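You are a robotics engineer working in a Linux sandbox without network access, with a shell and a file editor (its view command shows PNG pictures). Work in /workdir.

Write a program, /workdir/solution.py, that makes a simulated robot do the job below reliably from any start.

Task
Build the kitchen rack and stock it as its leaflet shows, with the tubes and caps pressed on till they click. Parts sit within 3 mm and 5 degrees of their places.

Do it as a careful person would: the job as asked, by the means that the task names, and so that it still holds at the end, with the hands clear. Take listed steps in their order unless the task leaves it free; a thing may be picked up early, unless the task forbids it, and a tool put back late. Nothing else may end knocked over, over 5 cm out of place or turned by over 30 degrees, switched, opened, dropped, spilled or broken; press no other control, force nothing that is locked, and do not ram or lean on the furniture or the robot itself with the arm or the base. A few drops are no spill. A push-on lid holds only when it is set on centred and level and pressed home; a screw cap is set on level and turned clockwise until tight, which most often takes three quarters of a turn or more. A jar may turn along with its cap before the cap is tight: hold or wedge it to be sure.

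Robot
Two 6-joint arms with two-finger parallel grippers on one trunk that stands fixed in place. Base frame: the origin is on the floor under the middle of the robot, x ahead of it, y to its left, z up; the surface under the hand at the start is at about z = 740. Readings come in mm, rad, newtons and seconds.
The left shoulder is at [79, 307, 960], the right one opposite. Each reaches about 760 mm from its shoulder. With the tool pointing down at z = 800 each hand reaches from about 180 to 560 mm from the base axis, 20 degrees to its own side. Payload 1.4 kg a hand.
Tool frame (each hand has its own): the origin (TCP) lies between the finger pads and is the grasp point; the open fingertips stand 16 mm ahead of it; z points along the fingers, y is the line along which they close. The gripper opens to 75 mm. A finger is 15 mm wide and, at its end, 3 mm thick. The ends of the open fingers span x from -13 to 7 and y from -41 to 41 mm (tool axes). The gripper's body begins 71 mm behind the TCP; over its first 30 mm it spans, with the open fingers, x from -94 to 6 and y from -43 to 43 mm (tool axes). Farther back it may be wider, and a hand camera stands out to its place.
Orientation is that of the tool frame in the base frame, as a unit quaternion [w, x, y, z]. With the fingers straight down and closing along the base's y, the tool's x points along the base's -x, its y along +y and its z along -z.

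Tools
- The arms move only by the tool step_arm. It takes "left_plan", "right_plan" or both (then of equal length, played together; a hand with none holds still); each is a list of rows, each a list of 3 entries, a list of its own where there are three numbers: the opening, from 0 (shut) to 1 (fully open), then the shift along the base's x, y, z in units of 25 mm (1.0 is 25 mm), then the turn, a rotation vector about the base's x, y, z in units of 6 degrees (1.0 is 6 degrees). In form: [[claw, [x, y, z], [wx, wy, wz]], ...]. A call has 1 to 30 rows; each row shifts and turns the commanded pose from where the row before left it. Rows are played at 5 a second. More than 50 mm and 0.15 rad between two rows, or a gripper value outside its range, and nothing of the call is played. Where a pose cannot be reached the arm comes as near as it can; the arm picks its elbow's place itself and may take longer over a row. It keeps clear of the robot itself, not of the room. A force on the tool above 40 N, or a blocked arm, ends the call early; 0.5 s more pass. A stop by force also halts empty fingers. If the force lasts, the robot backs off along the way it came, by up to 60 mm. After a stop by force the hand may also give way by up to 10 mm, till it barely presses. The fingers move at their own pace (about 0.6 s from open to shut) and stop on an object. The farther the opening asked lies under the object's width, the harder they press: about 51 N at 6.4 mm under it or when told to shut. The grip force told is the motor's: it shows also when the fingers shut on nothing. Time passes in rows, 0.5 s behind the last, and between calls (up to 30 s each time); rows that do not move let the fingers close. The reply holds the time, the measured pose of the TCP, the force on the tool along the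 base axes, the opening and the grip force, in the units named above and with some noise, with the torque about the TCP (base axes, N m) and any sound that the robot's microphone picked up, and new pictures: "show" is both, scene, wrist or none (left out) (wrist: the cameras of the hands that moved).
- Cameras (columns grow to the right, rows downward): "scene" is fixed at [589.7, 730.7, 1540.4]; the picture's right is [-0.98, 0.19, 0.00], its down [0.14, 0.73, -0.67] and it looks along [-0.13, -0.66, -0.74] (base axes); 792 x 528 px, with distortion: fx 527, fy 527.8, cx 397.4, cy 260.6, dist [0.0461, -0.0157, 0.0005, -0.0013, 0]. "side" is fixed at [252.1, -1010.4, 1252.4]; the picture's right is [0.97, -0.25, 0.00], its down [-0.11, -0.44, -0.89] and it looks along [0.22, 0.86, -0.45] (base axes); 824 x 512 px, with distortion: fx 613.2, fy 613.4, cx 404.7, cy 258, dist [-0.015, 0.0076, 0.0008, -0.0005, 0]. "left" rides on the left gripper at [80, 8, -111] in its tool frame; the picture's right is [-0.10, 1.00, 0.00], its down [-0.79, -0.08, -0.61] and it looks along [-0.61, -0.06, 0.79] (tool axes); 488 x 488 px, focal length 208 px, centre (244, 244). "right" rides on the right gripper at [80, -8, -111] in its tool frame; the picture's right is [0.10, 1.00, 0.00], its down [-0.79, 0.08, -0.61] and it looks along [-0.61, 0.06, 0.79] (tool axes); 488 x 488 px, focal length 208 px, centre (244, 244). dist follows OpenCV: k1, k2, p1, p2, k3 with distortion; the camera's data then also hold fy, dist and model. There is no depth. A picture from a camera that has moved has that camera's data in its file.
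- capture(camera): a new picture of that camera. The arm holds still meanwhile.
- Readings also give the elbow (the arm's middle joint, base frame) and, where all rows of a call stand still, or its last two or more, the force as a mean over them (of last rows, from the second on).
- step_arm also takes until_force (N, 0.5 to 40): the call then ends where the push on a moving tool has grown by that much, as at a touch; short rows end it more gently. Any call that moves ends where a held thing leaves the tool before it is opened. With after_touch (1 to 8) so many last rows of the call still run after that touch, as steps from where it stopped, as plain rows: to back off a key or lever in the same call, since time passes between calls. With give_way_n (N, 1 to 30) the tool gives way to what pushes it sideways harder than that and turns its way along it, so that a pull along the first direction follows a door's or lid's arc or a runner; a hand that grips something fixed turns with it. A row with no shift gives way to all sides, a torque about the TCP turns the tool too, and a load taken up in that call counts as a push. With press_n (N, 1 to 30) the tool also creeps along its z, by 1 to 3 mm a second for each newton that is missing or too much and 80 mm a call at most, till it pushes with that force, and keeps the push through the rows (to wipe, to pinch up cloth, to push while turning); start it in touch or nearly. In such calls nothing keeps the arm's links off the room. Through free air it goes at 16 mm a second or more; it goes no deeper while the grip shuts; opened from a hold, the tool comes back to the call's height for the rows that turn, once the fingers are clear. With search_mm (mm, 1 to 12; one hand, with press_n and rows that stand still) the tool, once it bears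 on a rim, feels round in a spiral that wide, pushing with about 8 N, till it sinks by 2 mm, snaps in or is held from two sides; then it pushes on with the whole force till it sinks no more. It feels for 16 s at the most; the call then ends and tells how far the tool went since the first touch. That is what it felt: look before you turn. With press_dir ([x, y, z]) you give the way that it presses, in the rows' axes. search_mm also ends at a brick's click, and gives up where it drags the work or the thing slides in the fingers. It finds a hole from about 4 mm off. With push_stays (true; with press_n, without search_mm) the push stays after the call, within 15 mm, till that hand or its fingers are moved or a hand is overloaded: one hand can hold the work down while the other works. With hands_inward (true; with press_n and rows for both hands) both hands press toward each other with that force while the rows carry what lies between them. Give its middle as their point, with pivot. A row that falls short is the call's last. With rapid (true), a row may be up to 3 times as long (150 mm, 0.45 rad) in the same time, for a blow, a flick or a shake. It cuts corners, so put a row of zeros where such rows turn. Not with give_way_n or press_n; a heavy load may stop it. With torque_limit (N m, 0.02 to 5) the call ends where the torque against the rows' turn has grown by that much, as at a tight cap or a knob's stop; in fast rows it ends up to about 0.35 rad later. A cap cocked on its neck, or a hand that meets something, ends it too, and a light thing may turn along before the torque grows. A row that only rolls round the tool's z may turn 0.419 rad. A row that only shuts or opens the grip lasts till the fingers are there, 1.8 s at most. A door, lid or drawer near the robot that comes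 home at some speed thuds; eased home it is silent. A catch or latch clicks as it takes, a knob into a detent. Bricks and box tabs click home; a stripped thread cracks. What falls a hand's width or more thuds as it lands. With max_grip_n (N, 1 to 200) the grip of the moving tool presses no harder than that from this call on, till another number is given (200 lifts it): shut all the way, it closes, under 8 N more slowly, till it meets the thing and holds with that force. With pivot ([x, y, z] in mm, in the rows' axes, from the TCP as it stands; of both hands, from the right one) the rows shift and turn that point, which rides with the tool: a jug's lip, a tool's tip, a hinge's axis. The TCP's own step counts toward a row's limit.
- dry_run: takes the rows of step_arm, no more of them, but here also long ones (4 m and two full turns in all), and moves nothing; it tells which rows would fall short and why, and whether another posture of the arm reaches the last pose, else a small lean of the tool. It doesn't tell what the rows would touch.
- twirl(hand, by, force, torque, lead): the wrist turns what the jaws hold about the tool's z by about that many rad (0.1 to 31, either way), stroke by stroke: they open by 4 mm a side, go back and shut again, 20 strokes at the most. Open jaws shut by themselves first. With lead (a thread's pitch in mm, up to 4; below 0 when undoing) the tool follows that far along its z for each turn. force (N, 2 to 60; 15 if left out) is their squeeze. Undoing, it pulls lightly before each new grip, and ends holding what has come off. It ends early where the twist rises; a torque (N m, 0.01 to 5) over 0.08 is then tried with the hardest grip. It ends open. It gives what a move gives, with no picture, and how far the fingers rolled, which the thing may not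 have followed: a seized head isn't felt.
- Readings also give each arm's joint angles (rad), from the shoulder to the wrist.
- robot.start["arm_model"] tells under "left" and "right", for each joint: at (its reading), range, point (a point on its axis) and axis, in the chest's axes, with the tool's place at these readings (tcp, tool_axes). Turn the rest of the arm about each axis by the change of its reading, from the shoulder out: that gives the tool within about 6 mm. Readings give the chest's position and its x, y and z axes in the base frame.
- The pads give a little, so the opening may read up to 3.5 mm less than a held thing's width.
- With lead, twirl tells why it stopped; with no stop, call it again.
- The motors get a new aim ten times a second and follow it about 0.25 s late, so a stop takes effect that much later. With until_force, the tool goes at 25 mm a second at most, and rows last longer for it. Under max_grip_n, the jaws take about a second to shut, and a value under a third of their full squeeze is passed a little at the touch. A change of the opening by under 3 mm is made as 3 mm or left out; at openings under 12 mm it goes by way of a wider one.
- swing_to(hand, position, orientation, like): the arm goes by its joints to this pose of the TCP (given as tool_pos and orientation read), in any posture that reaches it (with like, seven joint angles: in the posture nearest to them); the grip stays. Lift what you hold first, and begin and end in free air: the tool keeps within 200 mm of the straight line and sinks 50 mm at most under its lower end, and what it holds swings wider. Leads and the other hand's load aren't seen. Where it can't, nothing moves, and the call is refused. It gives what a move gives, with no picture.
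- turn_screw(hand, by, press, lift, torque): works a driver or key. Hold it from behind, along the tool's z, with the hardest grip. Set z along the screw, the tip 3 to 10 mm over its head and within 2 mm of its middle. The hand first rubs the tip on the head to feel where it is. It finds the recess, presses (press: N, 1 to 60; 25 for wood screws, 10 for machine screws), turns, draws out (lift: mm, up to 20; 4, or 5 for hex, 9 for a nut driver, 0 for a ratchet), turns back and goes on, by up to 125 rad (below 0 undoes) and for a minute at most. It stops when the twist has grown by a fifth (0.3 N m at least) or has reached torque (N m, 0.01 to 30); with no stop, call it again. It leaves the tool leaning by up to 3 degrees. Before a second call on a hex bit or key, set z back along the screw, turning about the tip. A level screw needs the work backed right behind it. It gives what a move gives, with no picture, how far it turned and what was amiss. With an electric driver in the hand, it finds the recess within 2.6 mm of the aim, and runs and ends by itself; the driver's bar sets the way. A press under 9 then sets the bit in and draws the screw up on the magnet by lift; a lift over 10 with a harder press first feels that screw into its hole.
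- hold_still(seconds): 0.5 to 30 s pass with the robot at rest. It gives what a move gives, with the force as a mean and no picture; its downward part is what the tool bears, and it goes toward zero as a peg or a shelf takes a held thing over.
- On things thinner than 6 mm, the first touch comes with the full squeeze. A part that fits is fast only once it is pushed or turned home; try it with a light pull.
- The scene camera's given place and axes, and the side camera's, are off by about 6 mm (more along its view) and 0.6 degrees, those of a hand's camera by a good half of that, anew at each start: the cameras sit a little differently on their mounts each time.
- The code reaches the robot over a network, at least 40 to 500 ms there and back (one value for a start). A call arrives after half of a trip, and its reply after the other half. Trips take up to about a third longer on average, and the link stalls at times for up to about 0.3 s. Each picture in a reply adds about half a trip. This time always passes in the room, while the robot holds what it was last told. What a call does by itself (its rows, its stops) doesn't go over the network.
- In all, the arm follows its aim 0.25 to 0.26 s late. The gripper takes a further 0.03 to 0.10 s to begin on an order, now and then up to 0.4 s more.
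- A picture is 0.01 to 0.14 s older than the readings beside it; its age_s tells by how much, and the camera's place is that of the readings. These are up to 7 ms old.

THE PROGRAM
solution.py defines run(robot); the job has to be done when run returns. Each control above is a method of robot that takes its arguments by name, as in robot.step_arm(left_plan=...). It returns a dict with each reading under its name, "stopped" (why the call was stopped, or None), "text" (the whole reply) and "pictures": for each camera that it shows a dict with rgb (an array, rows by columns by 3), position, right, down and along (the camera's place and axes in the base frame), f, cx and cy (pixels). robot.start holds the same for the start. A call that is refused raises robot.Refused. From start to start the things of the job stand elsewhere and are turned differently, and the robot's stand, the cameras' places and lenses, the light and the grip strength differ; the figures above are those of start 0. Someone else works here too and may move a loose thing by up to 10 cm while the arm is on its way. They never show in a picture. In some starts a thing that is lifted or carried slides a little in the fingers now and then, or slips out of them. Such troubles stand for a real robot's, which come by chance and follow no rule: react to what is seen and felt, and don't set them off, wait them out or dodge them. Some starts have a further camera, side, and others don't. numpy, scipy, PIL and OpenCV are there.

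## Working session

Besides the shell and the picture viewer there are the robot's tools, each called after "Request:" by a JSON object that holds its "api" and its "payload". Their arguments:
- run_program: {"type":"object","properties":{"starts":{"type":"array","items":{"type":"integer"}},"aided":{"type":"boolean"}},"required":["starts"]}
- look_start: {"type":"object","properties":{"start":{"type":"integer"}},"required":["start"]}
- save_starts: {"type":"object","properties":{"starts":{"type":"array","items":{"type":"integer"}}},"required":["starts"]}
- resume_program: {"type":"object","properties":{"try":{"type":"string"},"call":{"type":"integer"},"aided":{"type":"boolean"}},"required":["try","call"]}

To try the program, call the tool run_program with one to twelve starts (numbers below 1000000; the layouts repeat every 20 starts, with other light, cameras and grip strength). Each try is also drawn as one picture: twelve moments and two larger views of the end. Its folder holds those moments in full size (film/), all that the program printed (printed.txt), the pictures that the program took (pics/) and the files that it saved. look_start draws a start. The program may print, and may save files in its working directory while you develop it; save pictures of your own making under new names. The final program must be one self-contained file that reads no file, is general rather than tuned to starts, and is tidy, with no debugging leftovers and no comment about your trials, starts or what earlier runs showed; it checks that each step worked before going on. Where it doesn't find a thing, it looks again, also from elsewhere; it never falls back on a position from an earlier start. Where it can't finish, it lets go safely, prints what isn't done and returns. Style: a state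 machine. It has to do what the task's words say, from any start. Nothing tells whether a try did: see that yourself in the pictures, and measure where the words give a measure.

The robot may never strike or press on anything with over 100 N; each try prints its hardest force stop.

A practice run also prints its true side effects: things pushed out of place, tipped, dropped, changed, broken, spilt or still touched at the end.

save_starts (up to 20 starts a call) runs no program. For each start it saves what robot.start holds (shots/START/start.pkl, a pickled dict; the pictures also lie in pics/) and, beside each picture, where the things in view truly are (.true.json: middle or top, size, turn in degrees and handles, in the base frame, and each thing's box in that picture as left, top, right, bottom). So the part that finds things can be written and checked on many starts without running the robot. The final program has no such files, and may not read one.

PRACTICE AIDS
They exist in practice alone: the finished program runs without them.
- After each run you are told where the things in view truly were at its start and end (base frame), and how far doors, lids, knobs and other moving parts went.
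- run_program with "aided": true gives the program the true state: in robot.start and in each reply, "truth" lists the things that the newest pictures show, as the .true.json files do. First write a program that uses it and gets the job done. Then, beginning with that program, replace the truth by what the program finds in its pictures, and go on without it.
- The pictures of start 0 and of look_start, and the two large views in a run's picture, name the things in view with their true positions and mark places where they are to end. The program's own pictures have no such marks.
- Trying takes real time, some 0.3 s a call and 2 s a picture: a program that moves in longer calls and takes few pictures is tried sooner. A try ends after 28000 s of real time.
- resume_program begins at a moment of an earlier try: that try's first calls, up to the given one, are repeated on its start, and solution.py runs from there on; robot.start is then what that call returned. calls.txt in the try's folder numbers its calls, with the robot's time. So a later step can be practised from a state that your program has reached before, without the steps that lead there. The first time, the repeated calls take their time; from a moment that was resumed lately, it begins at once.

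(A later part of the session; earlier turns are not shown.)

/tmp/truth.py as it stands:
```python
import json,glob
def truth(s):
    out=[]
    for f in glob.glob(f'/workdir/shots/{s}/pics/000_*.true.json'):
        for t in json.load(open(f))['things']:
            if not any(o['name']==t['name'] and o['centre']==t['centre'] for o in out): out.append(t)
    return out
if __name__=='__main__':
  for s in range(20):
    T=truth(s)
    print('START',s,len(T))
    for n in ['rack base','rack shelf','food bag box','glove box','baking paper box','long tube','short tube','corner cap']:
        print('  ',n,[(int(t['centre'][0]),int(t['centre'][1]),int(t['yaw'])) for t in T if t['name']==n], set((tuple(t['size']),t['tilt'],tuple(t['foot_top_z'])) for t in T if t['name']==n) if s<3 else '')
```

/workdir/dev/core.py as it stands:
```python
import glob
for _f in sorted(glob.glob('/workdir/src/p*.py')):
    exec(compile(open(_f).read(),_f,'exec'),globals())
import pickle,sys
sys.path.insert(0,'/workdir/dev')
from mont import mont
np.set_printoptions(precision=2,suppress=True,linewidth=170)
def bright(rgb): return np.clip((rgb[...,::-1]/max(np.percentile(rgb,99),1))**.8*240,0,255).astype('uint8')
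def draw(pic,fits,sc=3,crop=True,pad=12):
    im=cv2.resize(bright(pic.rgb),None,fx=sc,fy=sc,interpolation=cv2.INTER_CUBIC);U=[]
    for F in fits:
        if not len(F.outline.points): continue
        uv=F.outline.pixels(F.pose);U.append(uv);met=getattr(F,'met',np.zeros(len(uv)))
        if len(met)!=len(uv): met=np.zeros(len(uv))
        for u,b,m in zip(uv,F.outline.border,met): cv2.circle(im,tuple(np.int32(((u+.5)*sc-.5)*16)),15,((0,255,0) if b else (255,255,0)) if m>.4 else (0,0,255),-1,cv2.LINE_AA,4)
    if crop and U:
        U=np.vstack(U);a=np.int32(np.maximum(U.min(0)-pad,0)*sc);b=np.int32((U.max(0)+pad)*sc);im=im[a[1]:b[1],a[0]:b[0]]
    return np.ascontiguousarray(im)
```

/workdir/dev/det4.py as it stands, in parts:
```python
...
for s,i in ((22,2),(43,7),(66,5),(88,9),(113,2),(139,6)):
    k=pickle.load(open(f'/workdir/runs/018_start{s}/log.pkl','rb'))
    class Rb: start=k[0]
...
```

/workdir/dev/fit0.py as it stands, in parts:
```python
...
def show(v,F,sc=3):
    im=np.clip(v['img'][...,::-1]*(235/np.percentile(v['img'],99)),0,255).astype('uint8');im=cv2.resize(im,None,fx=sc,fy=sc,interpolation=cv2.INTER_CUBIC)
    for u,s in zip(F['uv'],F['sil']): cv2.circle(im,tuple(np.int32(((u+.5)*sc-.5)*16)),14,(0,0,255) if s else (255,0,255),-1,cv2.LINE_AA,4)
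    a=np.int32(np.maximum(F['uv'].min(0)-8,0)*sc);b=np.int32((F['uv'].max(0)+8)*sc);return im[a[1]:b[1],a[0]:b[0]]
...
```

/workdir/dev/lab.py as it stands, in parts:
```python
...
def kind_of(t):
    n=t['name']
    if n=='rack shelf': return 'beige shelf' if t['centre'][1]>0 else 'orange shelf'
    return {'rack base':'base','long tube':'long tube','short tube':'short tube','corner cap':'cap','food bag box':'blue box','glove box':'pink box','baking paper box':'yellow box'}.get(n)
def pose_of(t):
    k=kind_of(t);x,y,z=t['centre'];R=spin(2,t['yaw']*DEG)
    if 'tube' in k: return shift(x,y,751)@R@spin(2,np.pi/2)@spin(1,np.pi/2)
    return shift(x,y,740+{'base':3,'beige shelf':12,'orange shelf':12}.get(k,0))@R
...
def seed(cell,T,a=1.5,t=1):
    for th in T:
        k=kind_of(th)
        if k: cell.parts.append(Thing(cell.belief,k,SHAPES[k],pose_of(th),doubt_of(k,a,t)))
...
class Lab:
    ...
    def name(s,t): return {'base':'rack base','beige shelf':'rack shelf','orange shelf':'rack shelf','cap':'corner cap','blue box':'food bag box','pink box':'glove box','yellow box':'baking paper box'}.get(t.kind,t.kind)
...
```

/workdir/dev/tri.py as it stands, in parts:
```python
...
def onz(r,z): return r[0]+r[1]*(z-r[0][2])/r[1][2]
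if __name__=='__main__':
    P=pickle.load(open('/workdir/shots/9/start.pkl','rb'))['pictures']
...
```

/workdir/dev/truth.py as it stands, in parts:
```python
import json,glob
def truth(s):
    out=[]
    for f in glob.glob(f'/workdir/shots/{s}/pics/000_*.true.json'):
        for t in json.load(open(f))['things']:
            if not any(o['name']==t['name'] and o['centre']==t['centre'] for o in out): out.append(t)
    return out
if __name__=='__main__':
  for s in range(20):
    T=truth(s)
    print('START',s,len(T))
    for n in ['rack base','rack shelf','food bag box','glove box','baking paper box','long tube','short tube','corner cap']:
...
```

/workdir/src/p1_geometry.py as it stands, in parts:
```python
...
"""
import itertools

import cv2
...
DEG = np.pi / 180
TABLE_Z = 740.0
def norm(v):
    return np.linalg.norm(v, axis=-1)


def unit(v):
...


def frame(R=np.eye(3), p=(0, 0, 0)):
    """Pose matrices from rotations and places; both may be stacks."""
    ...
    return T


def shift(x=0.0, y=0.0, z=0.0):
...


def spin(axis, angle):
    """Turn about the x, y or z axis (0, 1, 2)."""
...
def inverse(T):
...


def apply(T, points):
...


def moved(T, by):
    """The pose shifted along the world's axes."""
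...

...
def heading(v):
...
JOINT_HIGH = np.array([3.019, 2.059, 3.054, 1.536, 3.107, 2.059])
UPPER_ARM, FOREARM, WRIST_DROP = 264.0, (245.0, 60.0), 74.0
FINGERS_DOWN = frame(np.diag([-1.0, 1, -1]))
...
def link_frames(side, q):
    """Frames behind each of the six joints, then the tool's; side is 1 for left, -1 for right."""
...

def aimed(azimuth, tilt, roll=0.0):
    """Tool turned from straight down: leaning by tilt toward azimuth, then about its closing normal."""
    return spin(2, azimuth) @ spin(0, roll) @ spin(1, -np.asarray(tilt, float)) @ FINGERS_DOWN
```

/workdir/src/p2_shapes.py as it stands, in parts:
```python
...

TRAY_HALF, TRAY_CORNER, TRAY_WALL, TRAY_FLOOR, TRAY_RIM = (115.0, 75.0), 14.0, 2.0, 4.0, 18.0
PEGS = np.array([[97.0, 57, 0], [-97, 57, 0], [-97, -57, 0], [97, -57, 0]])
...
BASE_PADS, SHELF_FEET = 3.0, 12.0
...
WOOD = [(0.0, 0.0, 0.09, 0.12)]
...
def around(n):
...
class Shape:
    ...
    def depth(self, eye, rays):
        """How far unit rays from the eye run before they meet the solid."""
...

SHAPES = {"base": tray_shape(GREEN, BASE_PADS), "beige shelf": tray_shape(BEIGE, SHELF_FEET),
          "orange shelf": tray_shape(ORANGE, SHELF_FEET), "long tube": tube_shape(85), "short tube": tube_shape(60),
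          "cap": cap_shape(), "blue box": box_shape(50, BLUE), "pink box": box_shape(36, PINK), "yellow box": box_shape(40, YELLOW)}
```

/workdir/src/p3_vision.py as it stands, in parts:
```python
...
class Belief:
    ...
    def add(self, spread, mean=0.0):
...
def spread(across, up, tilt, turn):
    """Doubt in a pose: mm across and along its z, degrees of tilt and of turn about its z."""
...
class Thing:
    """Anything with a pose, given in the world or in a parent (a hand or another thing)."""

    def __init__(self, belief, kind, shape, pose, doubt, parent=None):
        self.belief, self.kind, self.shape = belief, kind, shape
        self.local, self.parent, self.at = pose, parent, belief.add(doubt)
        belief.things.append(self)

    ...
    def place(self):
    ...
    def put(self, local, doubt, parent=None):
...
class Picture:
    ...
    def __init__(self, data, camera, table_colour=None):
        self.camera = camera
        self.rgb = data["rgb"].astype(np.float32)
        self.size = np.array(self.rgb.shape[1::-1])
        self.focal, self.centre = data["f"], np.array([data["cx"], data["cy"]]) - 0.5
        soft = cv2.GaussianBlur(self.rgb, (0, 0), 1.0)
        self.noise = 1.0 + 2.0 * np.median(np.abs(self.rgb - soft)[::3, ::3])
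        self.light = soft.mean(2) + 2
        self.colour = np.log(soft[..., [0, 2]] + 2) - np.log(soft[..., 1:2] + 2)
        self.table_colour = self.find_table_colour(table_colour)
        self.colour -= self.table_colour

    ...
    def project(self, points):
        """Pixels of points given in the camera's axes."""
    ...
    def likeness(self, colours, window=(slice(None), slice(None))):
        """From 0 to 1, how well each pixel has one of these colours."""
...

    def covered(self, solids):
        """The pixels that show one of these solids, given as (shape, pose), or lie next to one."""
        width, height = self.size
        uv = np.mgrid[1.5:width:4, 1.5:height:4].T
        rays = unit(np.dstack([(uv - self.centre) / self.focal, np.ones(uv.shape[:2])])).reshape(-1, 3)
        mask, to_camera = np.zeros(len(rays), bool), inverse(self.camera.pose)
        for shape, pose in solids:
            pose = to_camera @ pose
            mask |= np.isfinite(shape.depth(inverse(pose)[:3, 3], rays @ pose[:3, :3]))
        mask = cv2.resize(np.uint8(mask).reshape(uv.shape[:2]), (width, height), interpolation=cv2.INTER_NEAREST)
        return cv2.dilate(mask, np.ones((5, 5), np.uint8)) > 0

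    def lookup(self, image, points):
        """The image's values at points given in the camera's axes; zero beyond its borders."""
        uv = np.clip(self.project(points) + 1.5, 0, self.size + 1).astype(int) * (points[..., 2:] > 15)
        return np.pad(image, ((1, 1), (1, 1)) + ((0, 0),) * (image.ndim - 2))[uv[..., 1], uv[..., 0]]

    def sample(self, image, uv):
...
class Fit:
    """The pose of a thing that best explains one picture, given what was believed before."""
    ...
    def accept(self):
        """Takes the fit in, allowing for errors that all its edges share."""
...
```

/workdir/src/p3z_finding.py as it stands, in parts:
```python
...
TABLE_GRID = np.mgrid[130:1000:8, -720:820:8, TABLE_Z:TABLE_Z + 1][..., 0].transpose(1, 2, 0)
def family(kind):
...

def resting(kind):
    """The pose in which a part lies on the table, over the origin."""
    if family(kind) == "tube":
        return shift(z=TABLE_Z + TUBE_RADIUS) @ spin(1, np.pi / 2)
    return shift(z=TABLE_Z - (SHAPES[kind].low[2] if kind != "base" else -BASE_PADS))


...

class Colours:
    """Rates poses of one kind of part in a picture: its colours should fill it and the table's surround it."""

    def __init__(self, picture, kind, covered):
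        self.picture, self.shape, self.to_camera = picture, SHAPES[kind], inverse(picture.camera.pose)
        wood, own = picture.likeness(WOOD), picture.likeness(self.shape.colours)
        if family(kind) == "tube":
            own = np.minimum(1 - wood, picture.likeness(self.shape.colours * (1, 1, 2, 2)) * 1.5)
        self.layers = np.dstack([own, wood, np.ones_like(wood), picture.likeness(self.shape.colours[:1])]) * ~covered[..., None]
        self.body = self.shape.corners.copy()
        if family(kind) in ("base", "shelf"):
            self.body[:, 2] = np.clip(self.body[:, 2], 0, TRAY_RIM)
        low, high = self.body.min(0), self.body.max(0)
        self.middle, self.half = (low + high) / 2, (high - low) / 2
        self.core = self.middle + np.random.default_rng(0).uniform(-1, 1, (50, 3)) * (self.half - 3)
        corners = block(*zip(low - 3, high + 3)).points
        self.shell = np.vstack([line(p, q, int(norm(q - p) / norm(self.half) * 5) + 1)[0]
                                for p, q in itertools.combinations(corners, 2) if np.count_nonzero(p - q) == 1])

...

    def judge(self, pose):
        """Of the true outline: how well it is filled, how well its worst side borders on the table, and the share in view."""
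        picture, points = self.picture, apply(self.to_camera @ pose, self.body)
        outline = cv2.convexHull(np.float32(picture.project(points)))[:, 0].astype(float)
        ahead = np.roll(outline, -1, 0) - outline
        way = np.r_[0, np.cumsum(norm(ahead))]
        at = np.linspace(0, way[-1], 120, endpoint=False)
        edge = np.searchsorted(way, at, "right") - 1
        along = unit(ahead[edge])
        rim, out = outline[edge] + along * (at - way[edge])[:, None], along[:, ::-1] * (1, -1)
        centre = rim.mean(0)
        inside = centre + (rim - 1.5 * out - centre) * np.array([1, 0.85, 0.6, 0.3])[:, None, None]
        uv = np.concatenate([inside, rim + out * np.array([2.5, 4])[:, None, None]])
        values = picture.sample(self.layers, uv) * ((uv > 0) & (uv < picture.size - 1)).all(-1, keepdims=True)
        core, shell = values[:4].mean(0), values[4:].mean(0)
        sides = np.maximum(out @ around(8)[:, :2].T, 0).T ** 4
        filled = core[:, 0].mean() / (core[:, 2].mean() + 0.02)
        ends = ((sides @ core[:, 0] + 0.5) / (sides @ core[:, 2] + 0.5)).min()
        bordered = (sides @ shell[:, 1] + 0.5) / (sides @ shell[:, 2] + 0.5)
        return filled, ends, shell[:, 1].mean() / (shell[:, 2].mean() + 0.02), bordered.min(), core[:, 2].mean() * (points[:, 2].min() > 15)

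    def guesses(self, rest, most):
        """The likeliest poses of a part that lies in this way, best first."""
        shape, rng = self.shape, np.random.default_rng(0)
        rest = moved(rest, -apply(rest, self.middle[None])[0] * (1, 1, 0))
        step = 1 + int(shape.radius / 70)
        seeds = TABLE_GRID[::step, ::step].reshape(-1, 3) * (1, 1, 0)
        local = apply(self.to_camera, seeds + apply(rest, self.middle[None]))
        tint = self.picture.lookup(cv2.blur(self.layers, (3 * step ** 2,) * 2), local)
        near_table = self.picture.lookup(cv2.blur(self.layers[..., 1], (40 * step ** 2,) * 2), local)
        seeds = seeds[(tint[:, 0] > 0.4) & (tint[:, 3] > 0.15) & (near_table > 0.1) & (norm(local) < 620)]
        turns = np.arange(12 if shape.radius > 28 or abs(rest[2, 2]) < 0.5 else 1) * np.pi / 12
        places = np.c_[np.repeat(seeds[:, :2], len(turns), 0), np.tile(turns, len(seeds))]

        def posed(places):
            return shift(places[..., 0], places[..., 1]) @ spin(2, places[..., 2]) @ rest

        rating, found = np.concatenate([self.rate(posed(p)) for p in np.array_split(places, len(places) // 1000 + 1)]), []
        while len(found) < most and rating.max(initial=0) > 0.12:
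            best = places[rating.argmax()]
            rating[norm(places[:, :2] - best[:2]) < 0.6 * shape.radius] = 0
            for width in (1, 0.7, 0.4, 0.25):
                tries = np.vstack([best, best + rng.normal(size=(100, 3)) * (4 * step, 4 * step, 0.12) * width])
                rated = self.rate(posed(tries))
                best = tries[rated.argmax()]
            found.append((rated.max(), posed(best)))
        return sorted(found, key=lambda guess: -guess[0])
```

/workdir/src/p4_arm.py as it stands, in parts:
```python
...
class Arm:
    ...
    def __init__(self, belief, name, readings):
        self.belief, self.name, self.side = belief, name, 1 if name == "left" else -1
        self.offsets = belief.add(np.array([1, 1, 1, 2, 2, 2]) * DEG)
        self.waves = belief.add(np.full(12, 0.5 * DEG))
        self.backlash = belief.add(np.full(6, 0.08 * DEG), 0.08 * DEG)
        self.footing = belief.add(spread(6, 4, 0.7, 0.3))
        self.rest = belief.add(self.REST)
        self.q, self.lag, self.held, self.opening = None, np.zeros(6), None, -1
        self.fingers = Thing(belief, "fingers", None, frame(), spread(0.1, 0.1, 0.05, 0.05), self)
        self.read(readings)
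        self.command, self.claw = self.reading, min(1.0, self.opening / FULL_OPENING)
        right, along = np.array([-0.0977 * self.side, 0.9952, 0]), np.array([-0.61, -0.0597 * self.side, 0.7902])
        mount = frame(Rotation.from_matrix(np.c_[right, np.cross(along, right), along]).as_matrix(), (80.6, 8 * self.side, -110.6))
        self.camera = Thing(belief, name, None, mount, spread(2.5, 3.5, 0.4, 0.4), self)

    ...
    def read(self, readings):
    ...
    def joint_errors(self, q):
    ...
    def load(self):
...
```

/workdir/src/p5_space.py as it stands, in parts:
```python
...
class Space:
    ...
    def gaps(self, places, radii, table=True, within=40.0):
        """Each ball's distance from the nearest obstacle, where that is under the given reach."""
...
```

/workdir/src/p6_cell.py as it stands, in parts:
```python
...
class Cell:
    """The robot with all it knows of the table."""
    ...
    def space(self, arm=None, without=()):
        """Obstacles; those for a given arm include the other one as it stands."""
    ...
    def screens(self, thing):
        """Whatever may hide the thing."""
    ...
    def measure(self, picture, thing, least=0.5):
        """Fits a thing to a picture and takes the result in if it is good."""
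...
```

```bash
cd /workdir; python - <<'E'
import re
p='src/p3_vision.py';s=open(p).read()
old=s[s.index('    def covered(self, solids):'):s.index('    def lookup(self, image, points):')]
new='''    @functools.cached_property
    def dark(self):
        """From 0 to 1, how much darker each pixel is than its surroundings."""
        usual = cv2.medianBlur(np.uint8(np.minimum(self.light, 255)), 61) + np.float32(1)
        return np.clip((0.5 - self.light / usual) / 0.15, 0, 1)

    @functools.cached_property
    def wood(self):
        return self.likeness(WOOD) * (1 - self.dark)

    def silhouette(self, thing):
        """On a coarse grid, the pixels whose rays meet the thing."""
        width, height = self.size
        uv = np.mgrid[1.5:width:4, 1.5:height:4].T
        rays = unit(np.dstack([(uv - self.centre) / self.focal, np.ones(uv.shape[:2])])).reshape(-1, 3)
        pose = inverse(self.camera.pose) @ thing.pose
        return np.isfinite(thing.shape.depth(inverse(pose)[:3, 3], rays @ pose[:3, :3])).reshape(uv.shape[:2])

    def covered(self, things):
        """The pixels that show one of these things, or lie next to one."""
        for thing in things:
            if thing not in self.silhouettes:
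                self.silhouettes[thing] = self.silhouette(thing)
        mask = np.uint8(np.any([self.silhouettes[thing] for thing in things], 0))
        return cv2.dilate(cv2.resize(mask, tuple(self.size), interpolation=cv2.INTER_NEAREST), np.ones((5, 5), np.uint8)) > 0

'''
s=s.replace(old,new).replace('''        self.camera = camera
        self.rgb''','''        self.camera, self.silhouettes = camera, {}
        self.rgb''')
s=s.replace('''    def __init__(self, belief, kind, shape, pose, doubt, parent=None):
        self.belief, self.kind, self.shape = belief, kind, shape
''','''    def __init__(self, belief, kind, shape, pose, doubt, parent=None):
        self.belief, self.kind, self.shape = belief, kind, shape
''')
open(p,'w').write(s)
p='src/p1_geometry.py';s=open(p).read()
s=s.replace('import itertools\n','import functools\nimport itertools\n')
s=s.replace('''def aimed(''','''def joint_motions(side, q, point):
    """How a point on the tool moves with each joint."""
    signs, links = (-side, 1, 1, 1, side, side), link_frames(side, q)
    return np.array([np.cross(s * T[:3, k], point - T[:3, 3]) for T, k, s in zip(links, (2, 1, 1, 1, 0, 2), signs)])


def aimed(''')
s=s.replace('''UPPER_ARM, FOREARM''','''JOINT_STIFFNESS = np.array([300, 320, 300, 15, 15, 15]) * 1000.0
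UPPER_ARM, FOREARM''',1)
open(p,'w').write(s)
p='src/p2_shapes.py';s=open(p).read()
s=s.replace('(115.0, 75.0), 14.0, 2.0, 4.0, 18.0','(115.0, 75.0), 14.0, 2.5, 4.0, 18.0')
open(p,'w').write(s)

p='src/p3z_finding.py';s=open(p).read()
s=s.replace('''        wood, own = picture.likeness(WOOD), picture.likeness(self.shape.colours)
        if family(kind) == "tube":
            own = np.minimum(1 - wood, picture.likeness(self.shape.colours * (1, 1, 2, 2)) * 1.5)
        self.layers = np.dstack([own, wood, np.ones_like(wood), picture.likeness(self.shape.colours[:1])]) * ~covered[..., None]
''','''        own, chief = picture.likeness(self.shape.colours), picture.likeness(self.shape.colours[:1])
        if family(kind) == "tube":
            own = np.maximum(np.minimum(1 - picture.wood, 1.5 * own ** 0.25), picture.dark)
        self.layers = np.dstack([own, picture.wood, np.ones_like(own), chief]) * ~covered[..., None]
''')
old=s[s.index('    def judge(self, pose):'):s.index('    def guesses(')]
new='''    def outline(self, points):
        """The corners of the pixels' hull, for points given in the camera's axes."""
        return cv2.convexHull(np.float32(self.picture.project(points)))[:, 0].astype(float)

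    def judge(self, pose):
        """How well the part's true outline at this pose agrees with the colours."""
        picture, points = self.picture, apply(self.to_camera @ pose, self.body)
        outline = self.outline(points)
        ahead = np.roll(outline, -1, 0) - outline
        way = np.r_[0, np.cumsum(norm(ahead))]
        at = np.linspace(0, way[-1], 120, endpoint=False)
        edge = np.minimum(np.searchsorted(way, at, "right"), len(ahead)) - 1
        along = unit(ahead[edge])
        rim, out = outline[edge] + along * (at - way[edge])[:, None], along[:, ::-1] * (1, -1)
        inside = rim.mean(0) + (rim - 1.5 * out - rim.mean(0)) * np.array([1, 0.85, 0.6, 0.3])[:, None, None]
        uv = np.concatenate([inside, rim + out * np.array([2.5, 4])[:, None, None]])
        values = picture.sample(self.layers, uv) * ((uv > 0) & (uv < picture.size - 1)).all(-1, keepdims=True)
        core, shell = values[:4].mean(0), values[4:].mean(0)
        sides = np.maximum(out @ around(8)[:, :2].T, 0).T ** 4
        return Verdict(core[:, 0].mean() / (core[:, 2].mean() + 0.02), ((sides @ core[:, 0] + 0.5) / (sides @ core[:, 2] + 0.5)).min(),
                       ((sides @ shell[:, 1] + 0.5) / (sides @ shell[:, 2] + 0.5)).min(), core[:, 2].mean() * (points[:, 2].min() > 15))

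    def tube_lengths(self, pose):
        """For a tube on this pose's axis: from -1 (short) to 1 (long), and the best pose for each kind."""
        gain, found, sums = self.layers[..., 0] - 0.45 * self.layers[..., 2], {}, []
        for kind in ("long tube", "short tube"):
            poses, rated = pose @ shift(z=np.arange(-20, 21, 2.0)), []
            for each in poses:
                mask = np.zeros(gain.shape, np.uint8)
                cv2.fillConvexPoly(mask, np.int32(16 * self.outline(apply(self.to_camera @ each, SHAPES[kind].corners))), 1, shift=4)
                rated.append((gain[mask > 0].sum(), np.count_nonzero(mask)))
            rated = np.array(rated)
            best = (rated[:, 0] - 0.001 * rated[:, 1] * np.abs(np.arange(-10, 11))).argmax()
            found[kind] = poses[best]
            sums.append(rated[best])
        more_gain, more_area = sums[0] - sums[1]
        return np.clip(more_gain / (0.4 * max(more_area, 20)), -1, 1), found

'''
s=s.replace(old,new)
s=s.replace('''class Colours:''','''Verdict = collections.namedtuple("Verdict", "filled worst_filled worst_border in_view")


class Colours:''')
open(p,'w').write(s)
p='src/p1_geometry.py';s=open(p).read()
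s=s.replace('import functools\n','import collections\nimport functools\n')
open(p,'w').write(s)
E
cat > src/p6z_scout.py <<'E'
# ---------------------------------------------------------------- keeping track of the parts

STOCK = {"base": 1, "orange shelf": 1, "pink box": 1, "blue box": 1, "yellow box": 1, "beige shelf": 1,
         "cap": 4, "long tube": 4, "short tube": 4}
SURVEY = [(330, 420), (620, 400), (650, 130), (380, 120)]


def least_quality(kind):
    """Tubes mirror the table, so that some of their edges never show."""
    return 0.36 if family(kind) == "tube" else 0.5


class Part(Thing):
    """A part of the job, with the evidence that it is there and, for a tube, that it is a long one."""

    def __init__(self, belief, kind, pose):
        super().__init__(belief, kind, SHAPES[kind], pose, lying_doubt(kind, pose, 30, 20))
        self.sightings, self.longness = 1, 0.0

    @property
    def sure(self):
        return self.sightings >= 2 and (family(self.kind) != "tube" or abs(self.longness) > 0.8)

    @property
    def middle(self):
        return apply(self.pose, self.shape.middle[None])[0]


class Scout(Cell):
    """Finds the parts on the table, and finds them again when they have moved."""

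    def __init__(self, robot):
        super().__init__(robot)
        self.bare, self.last_seen = np.zeros(TABLE_GRID.shape[:2]), []
        self.probe = Thing(self.belief, "probe", None, frame(), np.ones(6))
        for arm in self.arms:
            self.measure(self.picture(robot.start, arm.camera), arm.fingers)

    @property
    def loose(self):
        return [p for p in self.parts if p.parent is None]

    def lacking(self):
        return [kind for kind, n in STOCK.items() if sum(p.kind == kind and p.sure for p in self.parts) < n]

    def lose(self, part):
        self.parts.remove(part)
        self.last_seen.append(part.middle)

    def colours(self, picture, kind, but=None):
        others = [p for p in self.parts if p is not but] + [arm.fingers for arm in self.arms]
        return Colours(picture, kind, picture.covered(others))

    def review(self, picture, part):
        """Checks a loose part against a picture: True if it is seen, False if it is gone, None if that can't be told."""
        if norm(part.place - picture.camera.place) > 650:
            return None
        fit = Fit(picture, part, self.screens(part))
        if fit.count == 0:
            return None
        colours = self.colours(picture, part.kind, part)
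        verdict = colours.judge(picture.camera.pose @ fit.pose)
        if fit.quality > least_quality(part.kind) and fit.surprise < 6 and verdict.filled > 0.45:
            fit.accept()
            part.sightings = min(part.sightings + (verdict.in_view > 0.5), 3)
            if family(part.kind) == "tube" and verdict.in_view > 0.75:
                self.weigh_length(picture, part, colours)
            return True
        if verdict.in_view < 0.7:
            return None
        part.sightings -= 3 if verdict.filled < 0.35 else 1
        if part.sightings <= 0:
            self.lose(part)
        return False

    def weigh_length(self, picture, tube, colours):
        vote, poses = colours.tube_lengths(tube.pose)
        tube.longness = np.clip(tube.longness + vote, -1.5, 1.5)
        kind = "long tube" if tube.longness > 0 else "short tube"
        if kind != tube.kind:
            tube.kind, tube.shape = kind, SHAPES[kind]
            tube.put(poses[kind], lying_doubt(kind, poses[kind], 30, 20))
            self.first_fit(picture, tube).accept()

    def first_fit(self, picture, thing):
        return Fit(picture, thing, self.screens(thing), np.array([4, 4, 4, 0.08, 0.08, 0.08]))

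    def discover(self, picture, kind, rest):
        """Takes up the parts of a kind that lie in this way in the picture and are not yet known."""
        colours, probe = self.colours(picture, kind), self.probe
        small = colours.shape.radius < 60
        for _, pose in colours.guesses(rest, 12 if small else 3):
            if self.space().gaps(apply(pose, colours.shape.middle[None]), 0, table=False)[0] < 6:
                continue
            vote = 0
            if family(kind) == "tube":
                vote, poses = colours.tube_lengths(pose)
                kind = "long tube" if vote > 0 else "short tube"
                pose = poses[kind]
            probe.shape = SHAPES[kind]
            probe.put(pose, lying_doubt(kind, pose, 30, 20))
            fit = self.first_fit(picture, probe)
            pose = picture.camera.pose @ fit.pose
            verdict = self.colours(picture, kind).judge(pose)
            if small:
                found = fit.quality > (0.72 if kind == "cap" else 0.38) and verdict.filled > 0.55 and verdict.worst_border > 0.35
            else:
                found = fit.quality > 0.68 and verdict.worst_filled > 0.5
            if found and verdict.in_view > (0.75 if small else 0.55):
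                part = Part(self.belief, kind, pose)
                part.longness = vote
                self.parts.append(part)
                self.first_fit(picture, part).accept()
                if not small:
                    break

    def scan(self, picture, odd=False):
        """Takes in all that a picture shows of the table; odd also looks for parts that have fallen over."""
        for part in sorted(self.loose, key=lambda p: (not p.sure, -p.shape.radius)):
            self.review(picture, part)
        picture.silhouettes.clear()
        for kind in dict.fromkeys(k.replace("long", "short") for k in self.lacking()):
            for rest in ways_to_lie(kind)[:None if odd else 1]:
                self.discover(picture, kind, rest)
        local = apply(inverse(picture.camera.pose), TABLE_GRID)
        clear = picture.wood * ~picture.covered([arm.fingers for arm in self.arms])
        self.bare = np.maximum(self.bare, picture.lookup(clear, local) * (norm(local) < 800))
E
python - <<'E'
p='/workdir/src/p3z_finding.py';s=open(p).read()
old=s[s.index('def resting('):s.index('Verdict = ')]
new='''def on_table(kind, turn):
    """The pose in which a part that is turned in this way rests on the table, over the origin."""
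    lowest = -BASE_PADS if kind == "base" else apply(turn, SHAPES[kind].corners)[:, 2].min()
    return shift(z=TABLE_Z - lowest) @ turn


def ways_to_lie(kind):
    """Poses in which a part can rest, the usual one first."""
    upright, on_its_side = frame(), spin(1, np.pi / 2)
    turns = {"tube": (on_its_side, upright), "cap": (upright, on_its_side)}.get(family(kind), (upright,))
    return [on_table(kind, turn) for turn in turns]


def lying_doubt(kind, pose, across, turn):
    """Doubt in the pose of a part that rests on the table; a round part's turn about its axis is of no account."""
    up = np.abs(pose[2, :3]) > 0.7
    turns = np.where(up, turn, 0.05) * (1, 1, 0.001 if SHAPES[kind].radius < 60 else 1)
    return np.r_[np.where(up, 0.2, across), turns * DEG]


'''
s=s.replace(old,new);open(p,'w').write(s)
E
cat > dev/det5.py <<'E'
from lab import *
def report(c,T):
    out=[];used=set()
    for t in T:
        k=kind_of(t)
        if not k: continue
        P=pose_of(t);near=min(c.parts,key=lambda p:norm(p.place-P[:3,3]));d=norm(near.place-P[:3,3])
        if d>25: out.append(f'MISS {k} {P[:2,3]}');continue
        used.add(near)
        if near.kind!=k or not near.sure or d>8: out.append(f'{k}->{near.kind} d{d:.0f} n{near.sightings} l{near.longness:.1f}')
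    return out+[f'extra {p.kind} {p.place[:2].round()} n{p.sightings} l{p.longness:.1f}' for p in c.parts if p not in used]
if __name__=='__main__':
  for s in map(int,sys.argv[1:]):
    k=pickle.load(open(f'/workdir/runs/018_start{s}/log.pkl','rb'))
    class Rb: start=k[0]
    c=Scout(Rb);T=truth(s%20);t0=time.time()
    for i in range(2,10):
        for a in c.arms: a.read(k[i])
        c.scan(c.picture(k[i],c.arms[i>=6].camera))
    print(s,round(time.time()-t0),'lacking',c.lacking(),report(c,T))
E
cd dev; export OMP_NUM_THREADS=1 OPENBLAS_NUM_THREADS=1; (python det5.py 22 43 66 & python det5.py 88 113 139; wait)
```

```text
22 12 lacking ['cap', 'long tube', 'short tube'] ['base->base d17 n2 l0.0', 'beige shelf->beige shelf d22 n2 l0.0', 'orange shelf->orange shelf d24 n2 l0.0', 'blue box->blue box d18 n2 l0.0', 'pink box->pink box d18 n3 l0.0', 'yellow box->yellow box d21 n3 l0.0', 'long tube->long tube d14 n2 l1.5', 'short tube->short tube d17 n2 l-1.5', 'cap->cap d11 n3 l0.0', 'long tube->long tube d12 n1 l1.1', 'short tube->short tube d14 n3 l-1.1', 'cap->cap d21 n3 l0.0', 'MISS long tube [320. 427.]', 'short tube->short tube d17 n2 l-1.5', 'cap->cap d20 n3 l0.0', 'long tube->long tube d21 n3 l1.5', 'extra cap [ 329. -309.] n1 l0.0', 'extra short tube [ 387. -161.] n1 l-1.5', 'extra long tube [ 152. -326.] n1 l0.4', 'extra long tube [ 142. -231.] n2 l1.5']
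43 11 lacking ['orange shelf', 'pink box', 'cap', 'long tube', 'short tube'] ['base->base d14 n3 l0.0', 'beige shelf->beige shelf d12 n3 l0.0', 'MISS orange shelf [ 563. -223.]', 'blue box->blue box d16 n3 l0.0', 'MISS pink box [ 365. -400.]', 'yellow box->yellow box d13 n3 l0.0', 'short tube->short tube d8 n3 l-0.8', 'MISS cap [327. 316.]', 'MISS long tube [458. 371.]', 'MISS cap [463. 223.]', 'long tube->long tube d17 n1 l0.5', 'MISS short tube [497. -81.]', 'MISS cap [491. 281.]', 'extra pink box [ 360. -426.] n1 l0.0', 'extra short tube [ 788. -272.] n1 l-0.8']
66 11 lacking ['base', 'blue box', 'cap', 'long tube'] ['base->base d23 n1 l0.0', 'beige shelf->beige shelf d20 n2 l0.0', 'MISS orange shelf [ 753. -274.]', 'blue box->blue box d17 n1 l0.0', 'pink box->pink box d23 n3 l0.0', 'MISS yellow box [693.  70.]', 'long tube->long tube d18 n3 l1.5', 'MISS short tube [599. -39.]', 'MISS cap [406. 267.]', 'long tube->short tube d10 n1 l-0.0', 'MISS short tube [ 624. -105.]', 'MISS cap [379. -89.]', 'long tube->long tube d18 n1 l0.3', 'MISS short tube [ 448. -141.]', 'MISS cap [ 383. -203.]', 'long tube->long tube d19 n3 l1.5', 'extra yellow box [674.  55.] n3 l0.0', 'extra cap [487. -76.] n3 l0.0', 'extra cap [ 354. -101.] n3 l0.0', 'extra short tube [577. -52.] n3 l-1.5', 'extra short tube [ 601. -121.] n3 l-1.4', 'extra orange shelf [ 730. -295.] n3 l0.0', 'extra cap [ 356. -216.] n3 l0.0', 'extra short tube [ 424. -153.] n2 l-1.5', 'extra short tube [ 605. -201.] n3 l-1.5']
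88 15 lacking ['base', 'cap', 'long tube'] ['MISS base [522.   2.]', 'beige shelf->beige shelf d19 n2 l0.0', 'orange shelf->orange shelf d14 n2 l0.0', 'blue box->blue box d17 n3 l0.0', 'pink box->pink box d15 n3 l0.0', 'yellow box->yellow box d14 n3 l0.0', 'long tube->long tube d13 n3 l1.2', 'short tube->short tube d16 n3 l-1.5', 'MISS cap [445. 380.]', 'long tube->long tube d13 n2 l1.2', 'short tube->short tube d16 n3 l-1.5', 'cap->cap d16 n2 l0.0', 'long tube->short tube d17 n1 l-0.0', 'short tube->short tube d14 n3 l-1.5', 'MISS cap [563. 243.]', 'long tube->long tube d17 n2 l1.2', 'extra cap [ 471. -359.] n3 l0.0', 'extra short tube [ 265. -379.] n2 l-1.5']
113 12 lacking ['beige shelf', 'cap', 'long tube', 'short tube'] ['base->base d23 n3 l0.0', 'MISS beige shelf [717. 480.]', 'MISS orange shelf [ 760. -280.]', 'blue box->blue box d17 n2 l0.0', 'MISS pink box [ 496. -190.]', 'MISS yellow box [699. 141.]', 'long tube->long tube d15 n3 l1.5', 'short tube->short tube d13 n3 l-1.5', 'MISS cap [688. -24.]', 'long tube->long tube d17 n2 l1.5', 'MISS short tube [ 633. -118.]', 'cap->cap d23 n3 l0.0', 'MISS long tube [262. 323.]', 'short tube->short tube d23 n3 l-1.4', 'cap->cap d23 n3 l0.0', 'long tube->long tube d17 n3 l0.6', 'extra yellow box [695. 116.] n3 l0.0', 'extra beige shelf [723. 456.] n1 l0.0', 'extra long tube [284.  72.] n1 l0.0', 'extra cap [679. -50.] n3 l0.0', 'extra short tube [ 621. -144.] n3 l-1.5', 'extra orange shelf [ 749. -311.] n3 l0.0', 'extra pink box [ 482. -213.] n3 l0.0']
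139 10 lacking ['blue box', 'beige shelf', 'cap', 'short tube'] ['base->base d19 n2 l0.0', 'beige shelf->beige shelf d23 n1 l0.0', 'MISS orange shelf [ 711. -222.]', 'MISS blue box [521. 464.]', 'pink box->pink box d24 n3 l0.0', 'yellow box->yellow box d23 n3 l0.0', 'long tube->long tube d15 n3 l1.5', 'short tube->short tube d17 n1 l-0.1', 'MISS cap [438. 324.]', 'MISS long tube [279. 521.]', 'short tube->short tube d20 n3 l-1.5', 'cap->cap d17 n2 l0.0', 'long tube->long tube d16 n3 l1.5', 'short tube->short tube d25 n3 l-1.5', 'cap->cap d18 n1 l0.0', 'long tube->long tube d15 n2 l1.5', 'extra orange shelf [ 710. -249.] n3 l0.0', 'extra long tube [ 133. -198.] n2 l1.5', 'extra cap [399.  27.] n1 l0.0']
```

```bash
cd /workdir/dev; cat > det6.py <<'E'
from lab import *
for s in map(int,sys.argv[1:]):
    k=pickle.load(open(f'/workdir/runs/018_start{s}/log.pkl','rb'))
    class Rb: start=k[0]
    c=Cell(Rb);T=truth(s%20);seed(c,T,.5,.5)
    for a in c.arms: c.measure(c.picture(k[0],a.camera),a.fingers)
    for i in range(2,10):
        for a in c.arms: a.read(k[i])
        p=c.picture(k[i],c.arms[i>=6].camera)
        ff=[c.measure(p,t) for t in sorted(c.parts,key=lambda t:-t.shape.radius)[:6]]
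    x=c.belief.x
    for a in c.arms: print(s,a.name[0],'off',np.degrees(a.joint_errors(np.array([0,.5,1.5,1,1.57,0]))).round(1),'foot',x[a.footing][:3].round(1),np.degrees(x[a.footing][3:]).round(1),'chest',k[0]['chest position'],k[0]['chest axes'][0],'sh',np.round(k[0]['arm_model'][a.name]['joints'][0]['point'] if 'joints' in k[0]['arm_model'][a.name] else 0,0))
print({q:type(v) for q,v in k[0]['arm_model']['left'].items()} if isinstance(k[0]['arm_model']['left'],dict) else '')
E
export OMP_NUM_THREADS=1 OPENBLAS_NUM_THREADS=1; (python det6.py 22 43 66 & python det6.py 88 113 139; wait)
```

```text
88 l off [-0.3  0.5  0.2  0.5 -1.  -0.6] foot [ 2.9  4.2 -1.5] [-0.1 -1.   0. ] chest [0.0, 0.0, 960.0] [1.0, -0.0004, 0.0] sh 0
88 r off [-0.   0.5  0.1 -1.1  0.9 -1.2] foot [-5.3 -0.6 -0.2] [-0.1 -1.1 -0. ] chest [0.0, 0.0, 960.0] [1.0, -0.0004, 0.0] sh 0
113 l off [-0.3 -0.1  0.1 -2.5  0.1  1. ] foot [-11.9   2.9  -2.1] [-0.1 -0.8  0.1] chest [-0.1, -0.1, 960.0] [1.0, -0.0004, 0.0] sh 0
113 r off [-1.1  0.5  0.1  1.5 -2.9 -2.4] foot [ 5.9 -4.6  1.7] [-0.2 -0.8 -0.1] chest [-0.1, -0.1, 960.0] [1.0, -0.0004, 0.0] sh 0
139 l off [-0.  -0.1 -0.1 -2.   0.5  1.8] foot [-11.7   2.2  -1.6] [-0.  -0.7  0. ] chest [0.0, -0.1, 960.0] [1.0, -0.0004, 0.0] sh 0
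139 r off [-1.5  0.8 -0.4  2.6 -4.2  0.1] foot [ 8.5 -5.7  1.3] [-0.6 -0.6 -0.1] chest [0.0, -0.1, 960.0] [1.0, -0.0004, 0.0] sh 0
{'at': <class 'list'>, 'range': <class 'list'>, 'point': <class 'list'>, 'axis': <class 'list'>, 'slides': <class 'list'>, 'tcp': <class 'list'>, 'tool_axes': <class 'list'>}
22 l off [ 0.6  0.3 -0.6 -2.3  2.1  0.8] foot [-13.4   2.5  -1. ] [-0.2 -0.8 -0. ] chest [-0.2, -0.1, 960.0] [1.0, -0.0004, 0.0] sh 0
22 r off [ 0.1  0.1 -0.3 -1.8  1.2 -2.1] foot [-11.7  -0.3  -1.8] [-0.1 -0.7 -0. ] chest [-0.2, -0.1, 960.0] [1.0, -0.0004, 0.0] sh 0
43 l off [ 0.4  0.4  0.   0.2  2.3 -0.5] foot [-0.3 -0.2 -2.5] [-0.2 -0.7 -0. ] chest [0.0, 0.1, 960.0] [1.0, -0.0004, 0.0] sh 0
43 r off [-0.   0.4 -0.3  0.6  0.8 -1.9] foot [1.  0.3 2.2] [-0.5 -0.4 -0. ] chest [0.0, 0.1, 960.0] [1.0, -0.0004, 0.0] sh 0
66 l off [-0.   0.9 -0.1 -0.6  0.2 -1.4] foot [-2.5  0.4 -1.1] [-0.1 -1.2  0. ] chest [0.0, -0.0, 960.0] [1.0, -0.0004, 0.0] sh 0
66 r off [-0.6  0.9  0.   4.7 -0.6  3.4] foot [17.6 -5.5 -1. ] [-0.4 -0.6 -0. ] chest [0.0, -0.0, 960.0] [1.0, -0.0004, 0.0] sh 0
{'at': <class 'list'>, 'range': <class 'list'>, 'point': <class 'list'>, 'axis': <class 'list'>, 'slides': <class 'list'>, 'tcp': <class 'list'>, 'tool_axes': <class 'list'>}
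```

```bash
cd /workdir; sed -i 's/lying_doubt(kind, pose, 30, 20)/lying_doubt(kind, pose, *UNKNOWN)/; s/lying_doubt(kind, poses\[kind\], 30, 20)/lying_doubt(kind, poses[kind], *UNKNOWN)/; s/^SURVEY = /UNKNOWN = (300, 60)\nSURVEY = /' src/p6z_scout.py
python - <<'E'
p='/workdir/src/p4_arm.py';s=open(p).read()
s=s.replace("belief.add(spread(6, 4, 0.7, 0.3))","belief.add(spread(6, 4, 0.6, 0.3), np.array([0, 0, 0, 0, -0.6 * DEG, 0]))")
open(p,'w').write(s)
p='/workdir/dev/det5.py';s=open(p).read()
old=s[s.index('def report'):s.index("if __name__")]
new='''def align(c,T):
    """rigid planar transform truth -> belief, from big parts"""
    A=[];B=[]
    for t in T:
        k=kind_of(t);m=[p for p in c.parts if p.kind==k and p.parent is None]
        if k and SHAPES[k].radius>60 and m and norm(m[0].place-pose_of(t)[:3,3])<50: A.append(pose_of(t)[:2,3]);B.append(m[0].place[:2])
    if len(A)<2: return np.eye(4)
    A,B=np.array(A),np.array(B);a,b=A-A.mean(0),B-B.mean(0);th=np.arctan2((a[:,0]*b[:,1]-a[:,1]*b[:,0]).sum(),(a*b).sum())
    return shift(*B.mean(0))@spin(2,th)@shift(*-A.mean(0))
def report(c,T):
    M=align(c,T);out=[f'off {(apply(M,np.array([[500,0,0.]]))[0,:2]-(500,0)).round()} {heading(M[:3,0])/DEG:.1f}'];used=set();D=[]
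    for t in T:
        k=kind_of(t)
        if not k: continue
        P=M@pose_of(t);near=min(c.parts,key=lambda p:norm(p.place-P[:3,3]));d=norm(near.place-P[:3,3])
        if d>25: out.append(f'MISS {k} {P[:2,3].round()}');continue
        used.add(near);D.append(d)
        if near.kind!=k or not near.sure or d>6: out.append(f'{k}{"" if near.kind==k else "->"+near.kind} d{d:.0f} n{near.sightings} l{near.longness:.1f}')
    return '; '.join(out+[f'med {np.median(D):.1f}']+[f'extra {p.kind} {p.place[:2].round()} n{p.sightings} l{p.longness:.1f}' for p in c.parts if p not in used])
'''
open(p,'w').write(s.replace(old,new).replace("'lacking',c.lacking(),",""))
E
cd dev; export OMP_NUM_THREADS=1 OPENBLAS_NUM_THREADS=1; (python det5.py 22 43 66 & python det5.py 88 113 139; wait)
```

```text
88 12 off [-10.  16.] 0.9; base d16 n3 l0.0; beige shelf d6 n1 l0.0; orange shelf d19 n2 l0.0; blue box d3 n1 l0.0; yellow box d9 n3 l0.0; short tube d6 n1 l-0.6; MISS cap [429. 395.]; short tube d4 n1 l-0.2; cap d4 n1 l0.0; long tube d6 n1 l0.0; MISS cap [549. 260.]; med 5.7; extra short tube [ 272. -362.] n1 l-0.8
113 11 off [7. 0.] -0.4; beige shelf d4 n1 l0.0; orange shelf d6 n3 l0.0; long tube d9 n3 l0.8; MISS long tube [271. 325.]; short tube d6 n2 l-1.2; long tube d5 n3 l0.5; med 4.5; extra long tube [296.  87.] n1 l0.0
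139 11 off [ 5. -0.] -0.4; beige shelf d4 n1 l0.0; MISS blue box [529. 464.]; pink box d6 n3 l0.0; short tube d4 n1 l-0.1; MISS cap [445. 324.]; MISS long tube [287. 522.]; short tube d9 n3 l-1.5; MISS cap [428. 494.]; med 4.5; extra long tube [ 137. -181.] n2 l1.5; extra cap [400.  45.] n1 l0.0
22 10 off [ 2. 10.] 0.4; base d9 n3 l0.0; MISS orange shelf [ 777. -282.]; blue box d7 n2 l0.0; pink box d10 n3 l0.0; long tube d8 n2 l1.4; short tube d12 n2 l-1.5; cap d8 n3 l0.0; cap d13 n1 l0.0; long tube d8 n3 l1.4; short tube d6 n3 l-1.5; MISS long tube [619. 246.]; med 7.5; extra cap [ 326. -288.] n3 l0.0; extra short tube [ 380. -141.] n3 l-1.5; extra long tube [ 151. -315.] n1 l0.4; extra long tube [ 139. -221.] n2 l1.5
43 12 off [11. 22.] 3.0; base d13 n3 l0.0; beige shelf d10 n1 l0.0; MISS orange shelf [ 585. -197.]; blue box d20 n3 l0.0; pink box d24 n2 l0.0; yellow box d11 n3 l0.0; MISS long tube [426. 167.]; short tube d17 n1 l-0.8; MISS cap [322. 329.]; MISS long tube [450. 391.]; short tube d25 n1 l-0.7; MISS cap [462. 243.]; long tube d18 n1 l0.4; MISS short tube [512. -59.]; MISS cap [487. 303.]; long tube d7 n2 l1.5; med 17.0; extra cap [ 429. -175.] n2 l0.0; extra short tube [ 797. -258.] n1 l-0.8; extra long tube [461. 287.] n1 l0.2
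66 13 off [-13.  -2.] -0.5; MISS base [539. 108.]; MISS beige shelf [658. 389.]; blue box d3 n1 l0.0; MISS cap [395. 266.]; long tube->short tube d13 n1 l-0.0; long tube d9 n1 l0.3; med 3.4; extra cap [495. -66.] n3 l0.0; extra short tube [ 612. -191.] n1 l-1.5
```

```bash
cd /workdir/dev; cat > det7.py <<'E'
from det5 import *
s=int(sys.argv[1])
k=pickle.load(open(f'/workdir/runs/018_start{s}/log.pkl','rb'))
class Rb: start=k[0]
c=Scout(Rb);T=truth(s%20)
acc=Fit.accept
def a2(f):
    if f.thing.shape.radius>60: print(f'{f.thing.kind[:5]} q{f.quality:.2f} n{f.count:.0f} s{f.surprise:.1f} {f.step[:3].round()}{np.degrees(f.step[3:]).round(1)}',end=' | ')
    acc(f)
Fit.accept=a2
for i in range(2,10):
    for a in c.arms: a.read(k[i])
    print('\nPIC',i);c.scan(c.picture(k[i],c.arms[i>=6].camera))
    print('\n   err',[ (p.kind[:5],*(p.place-pose_of(t)[:3,3])[:2].round().astype(int).tolist()) for p in c.parts for t in T if kind_of(t)==p.kind and p.shape.radius>60],end='')
E
python det7.py 43 | sed 's/  */ /g'
```

```text
PIC 2
blue q0.81 n102 s0.1 [-0. 0. -0.][-0.1 0.1 -0.1] | 
 err [('blue ', 3, 9)]
PIC 3
blue q0.91 n44 s2.1 [-11. 3. 5.][-0.2 0.8 -1.4] | base q0.79 n140 s2.1 [1. 0. 1.][ 0.2 -0.1 -0. ] | yello q0.90 n60 s0.8 [1. 1. 1.][-0.2 0.1 0.1] | beige q0.84 n106 s1.9 [1. 1. 2.][-0.4 -0.2 -0. ] | 
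 err [('blue ', -7, 5), ('base', -4, 1), ('yello', 9, -5), ('beige', -9, 5)]
PIC 4
base q0.86 n80 s3.5 [ 6. 3. -3.][ 0.7 -1. -0.4] | yello q0.84 n71 s2.9 [-1. 1. 3.][-0.3 0.5 -0.6] | 
 err [('blue ', -5, 30), ('base', 3, 26), ('yello', 18, 21), ('beige', -8, 32)]
PIC 5
base q0.81 n94 s4.1 [ 1. 2. -4.][ 1.1 -1.1 -0.4] | blue q0.72 n14 s3.0 [-3. -0. -2.][-0. 0.2 -0.1] | pink q0.70 n87 s1.0 [-0. -4. 2.][ 0.2 -0.1 -0.1] | 
 err [('blue ', -6, 29), ('base', 1, 27), ('yello', 17, 23), ('beige', -9, 32), ('pink ', 16, -19)]
PIC 6
pink q0.95 n29 s5.0 [ 6. -12. -1.][ 1.9 -1.1 -3.8] | 
 err [('blue ', -5, 40), ('base', 4, 38), ('yello', 20, 34), ('beige', -8, 44), ('pink ', 20, -6)]
PIC 7
base q0.67 n84 s5.6 [-18. 15. 6.][ 0.9 -1.5 0. ] | yello q0.68 n87 s3.7 [ 4. -0. 4.][-0.8 -0.1 -0.2] | 
 err [('blue ', -3, 35), ('base', 5, 33), ('yello', 20, 30), ('beige', -7, 39), ('pink ', 23, -6)]
PIC 8
blue q0.63 n96 s4.8 [ -0. 10. -11.][1.2 1.5 0. ] | yello q0.57 n55 s2.6 [-0. -4. 1.][-0.4 -0.1 -0.1] | 
 err [('blue ', -3, 33), ('base', 6, 31), ('yello', 22, 28), ('beige', -6, 37), ('pink ', 24, -8)]
PIC 9
base q0.55 n110 s5.3 [ 3. -8. 7.][-0.2 -2.1 -1.8] | blue q0.73 n97 s4.9 [ 1. -1. 3.][ 0.3 -0.8 -1.1] | yello q0.51 n67 s3.8 [ 2. -3. 2.][-0.5 0.1 0.2] | 
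 err [('blue ', -5, 37), ('base', 4, 34), ('yello', 22, 32), ('beige', -8, 41), ('pink ', 23, -5)]
```

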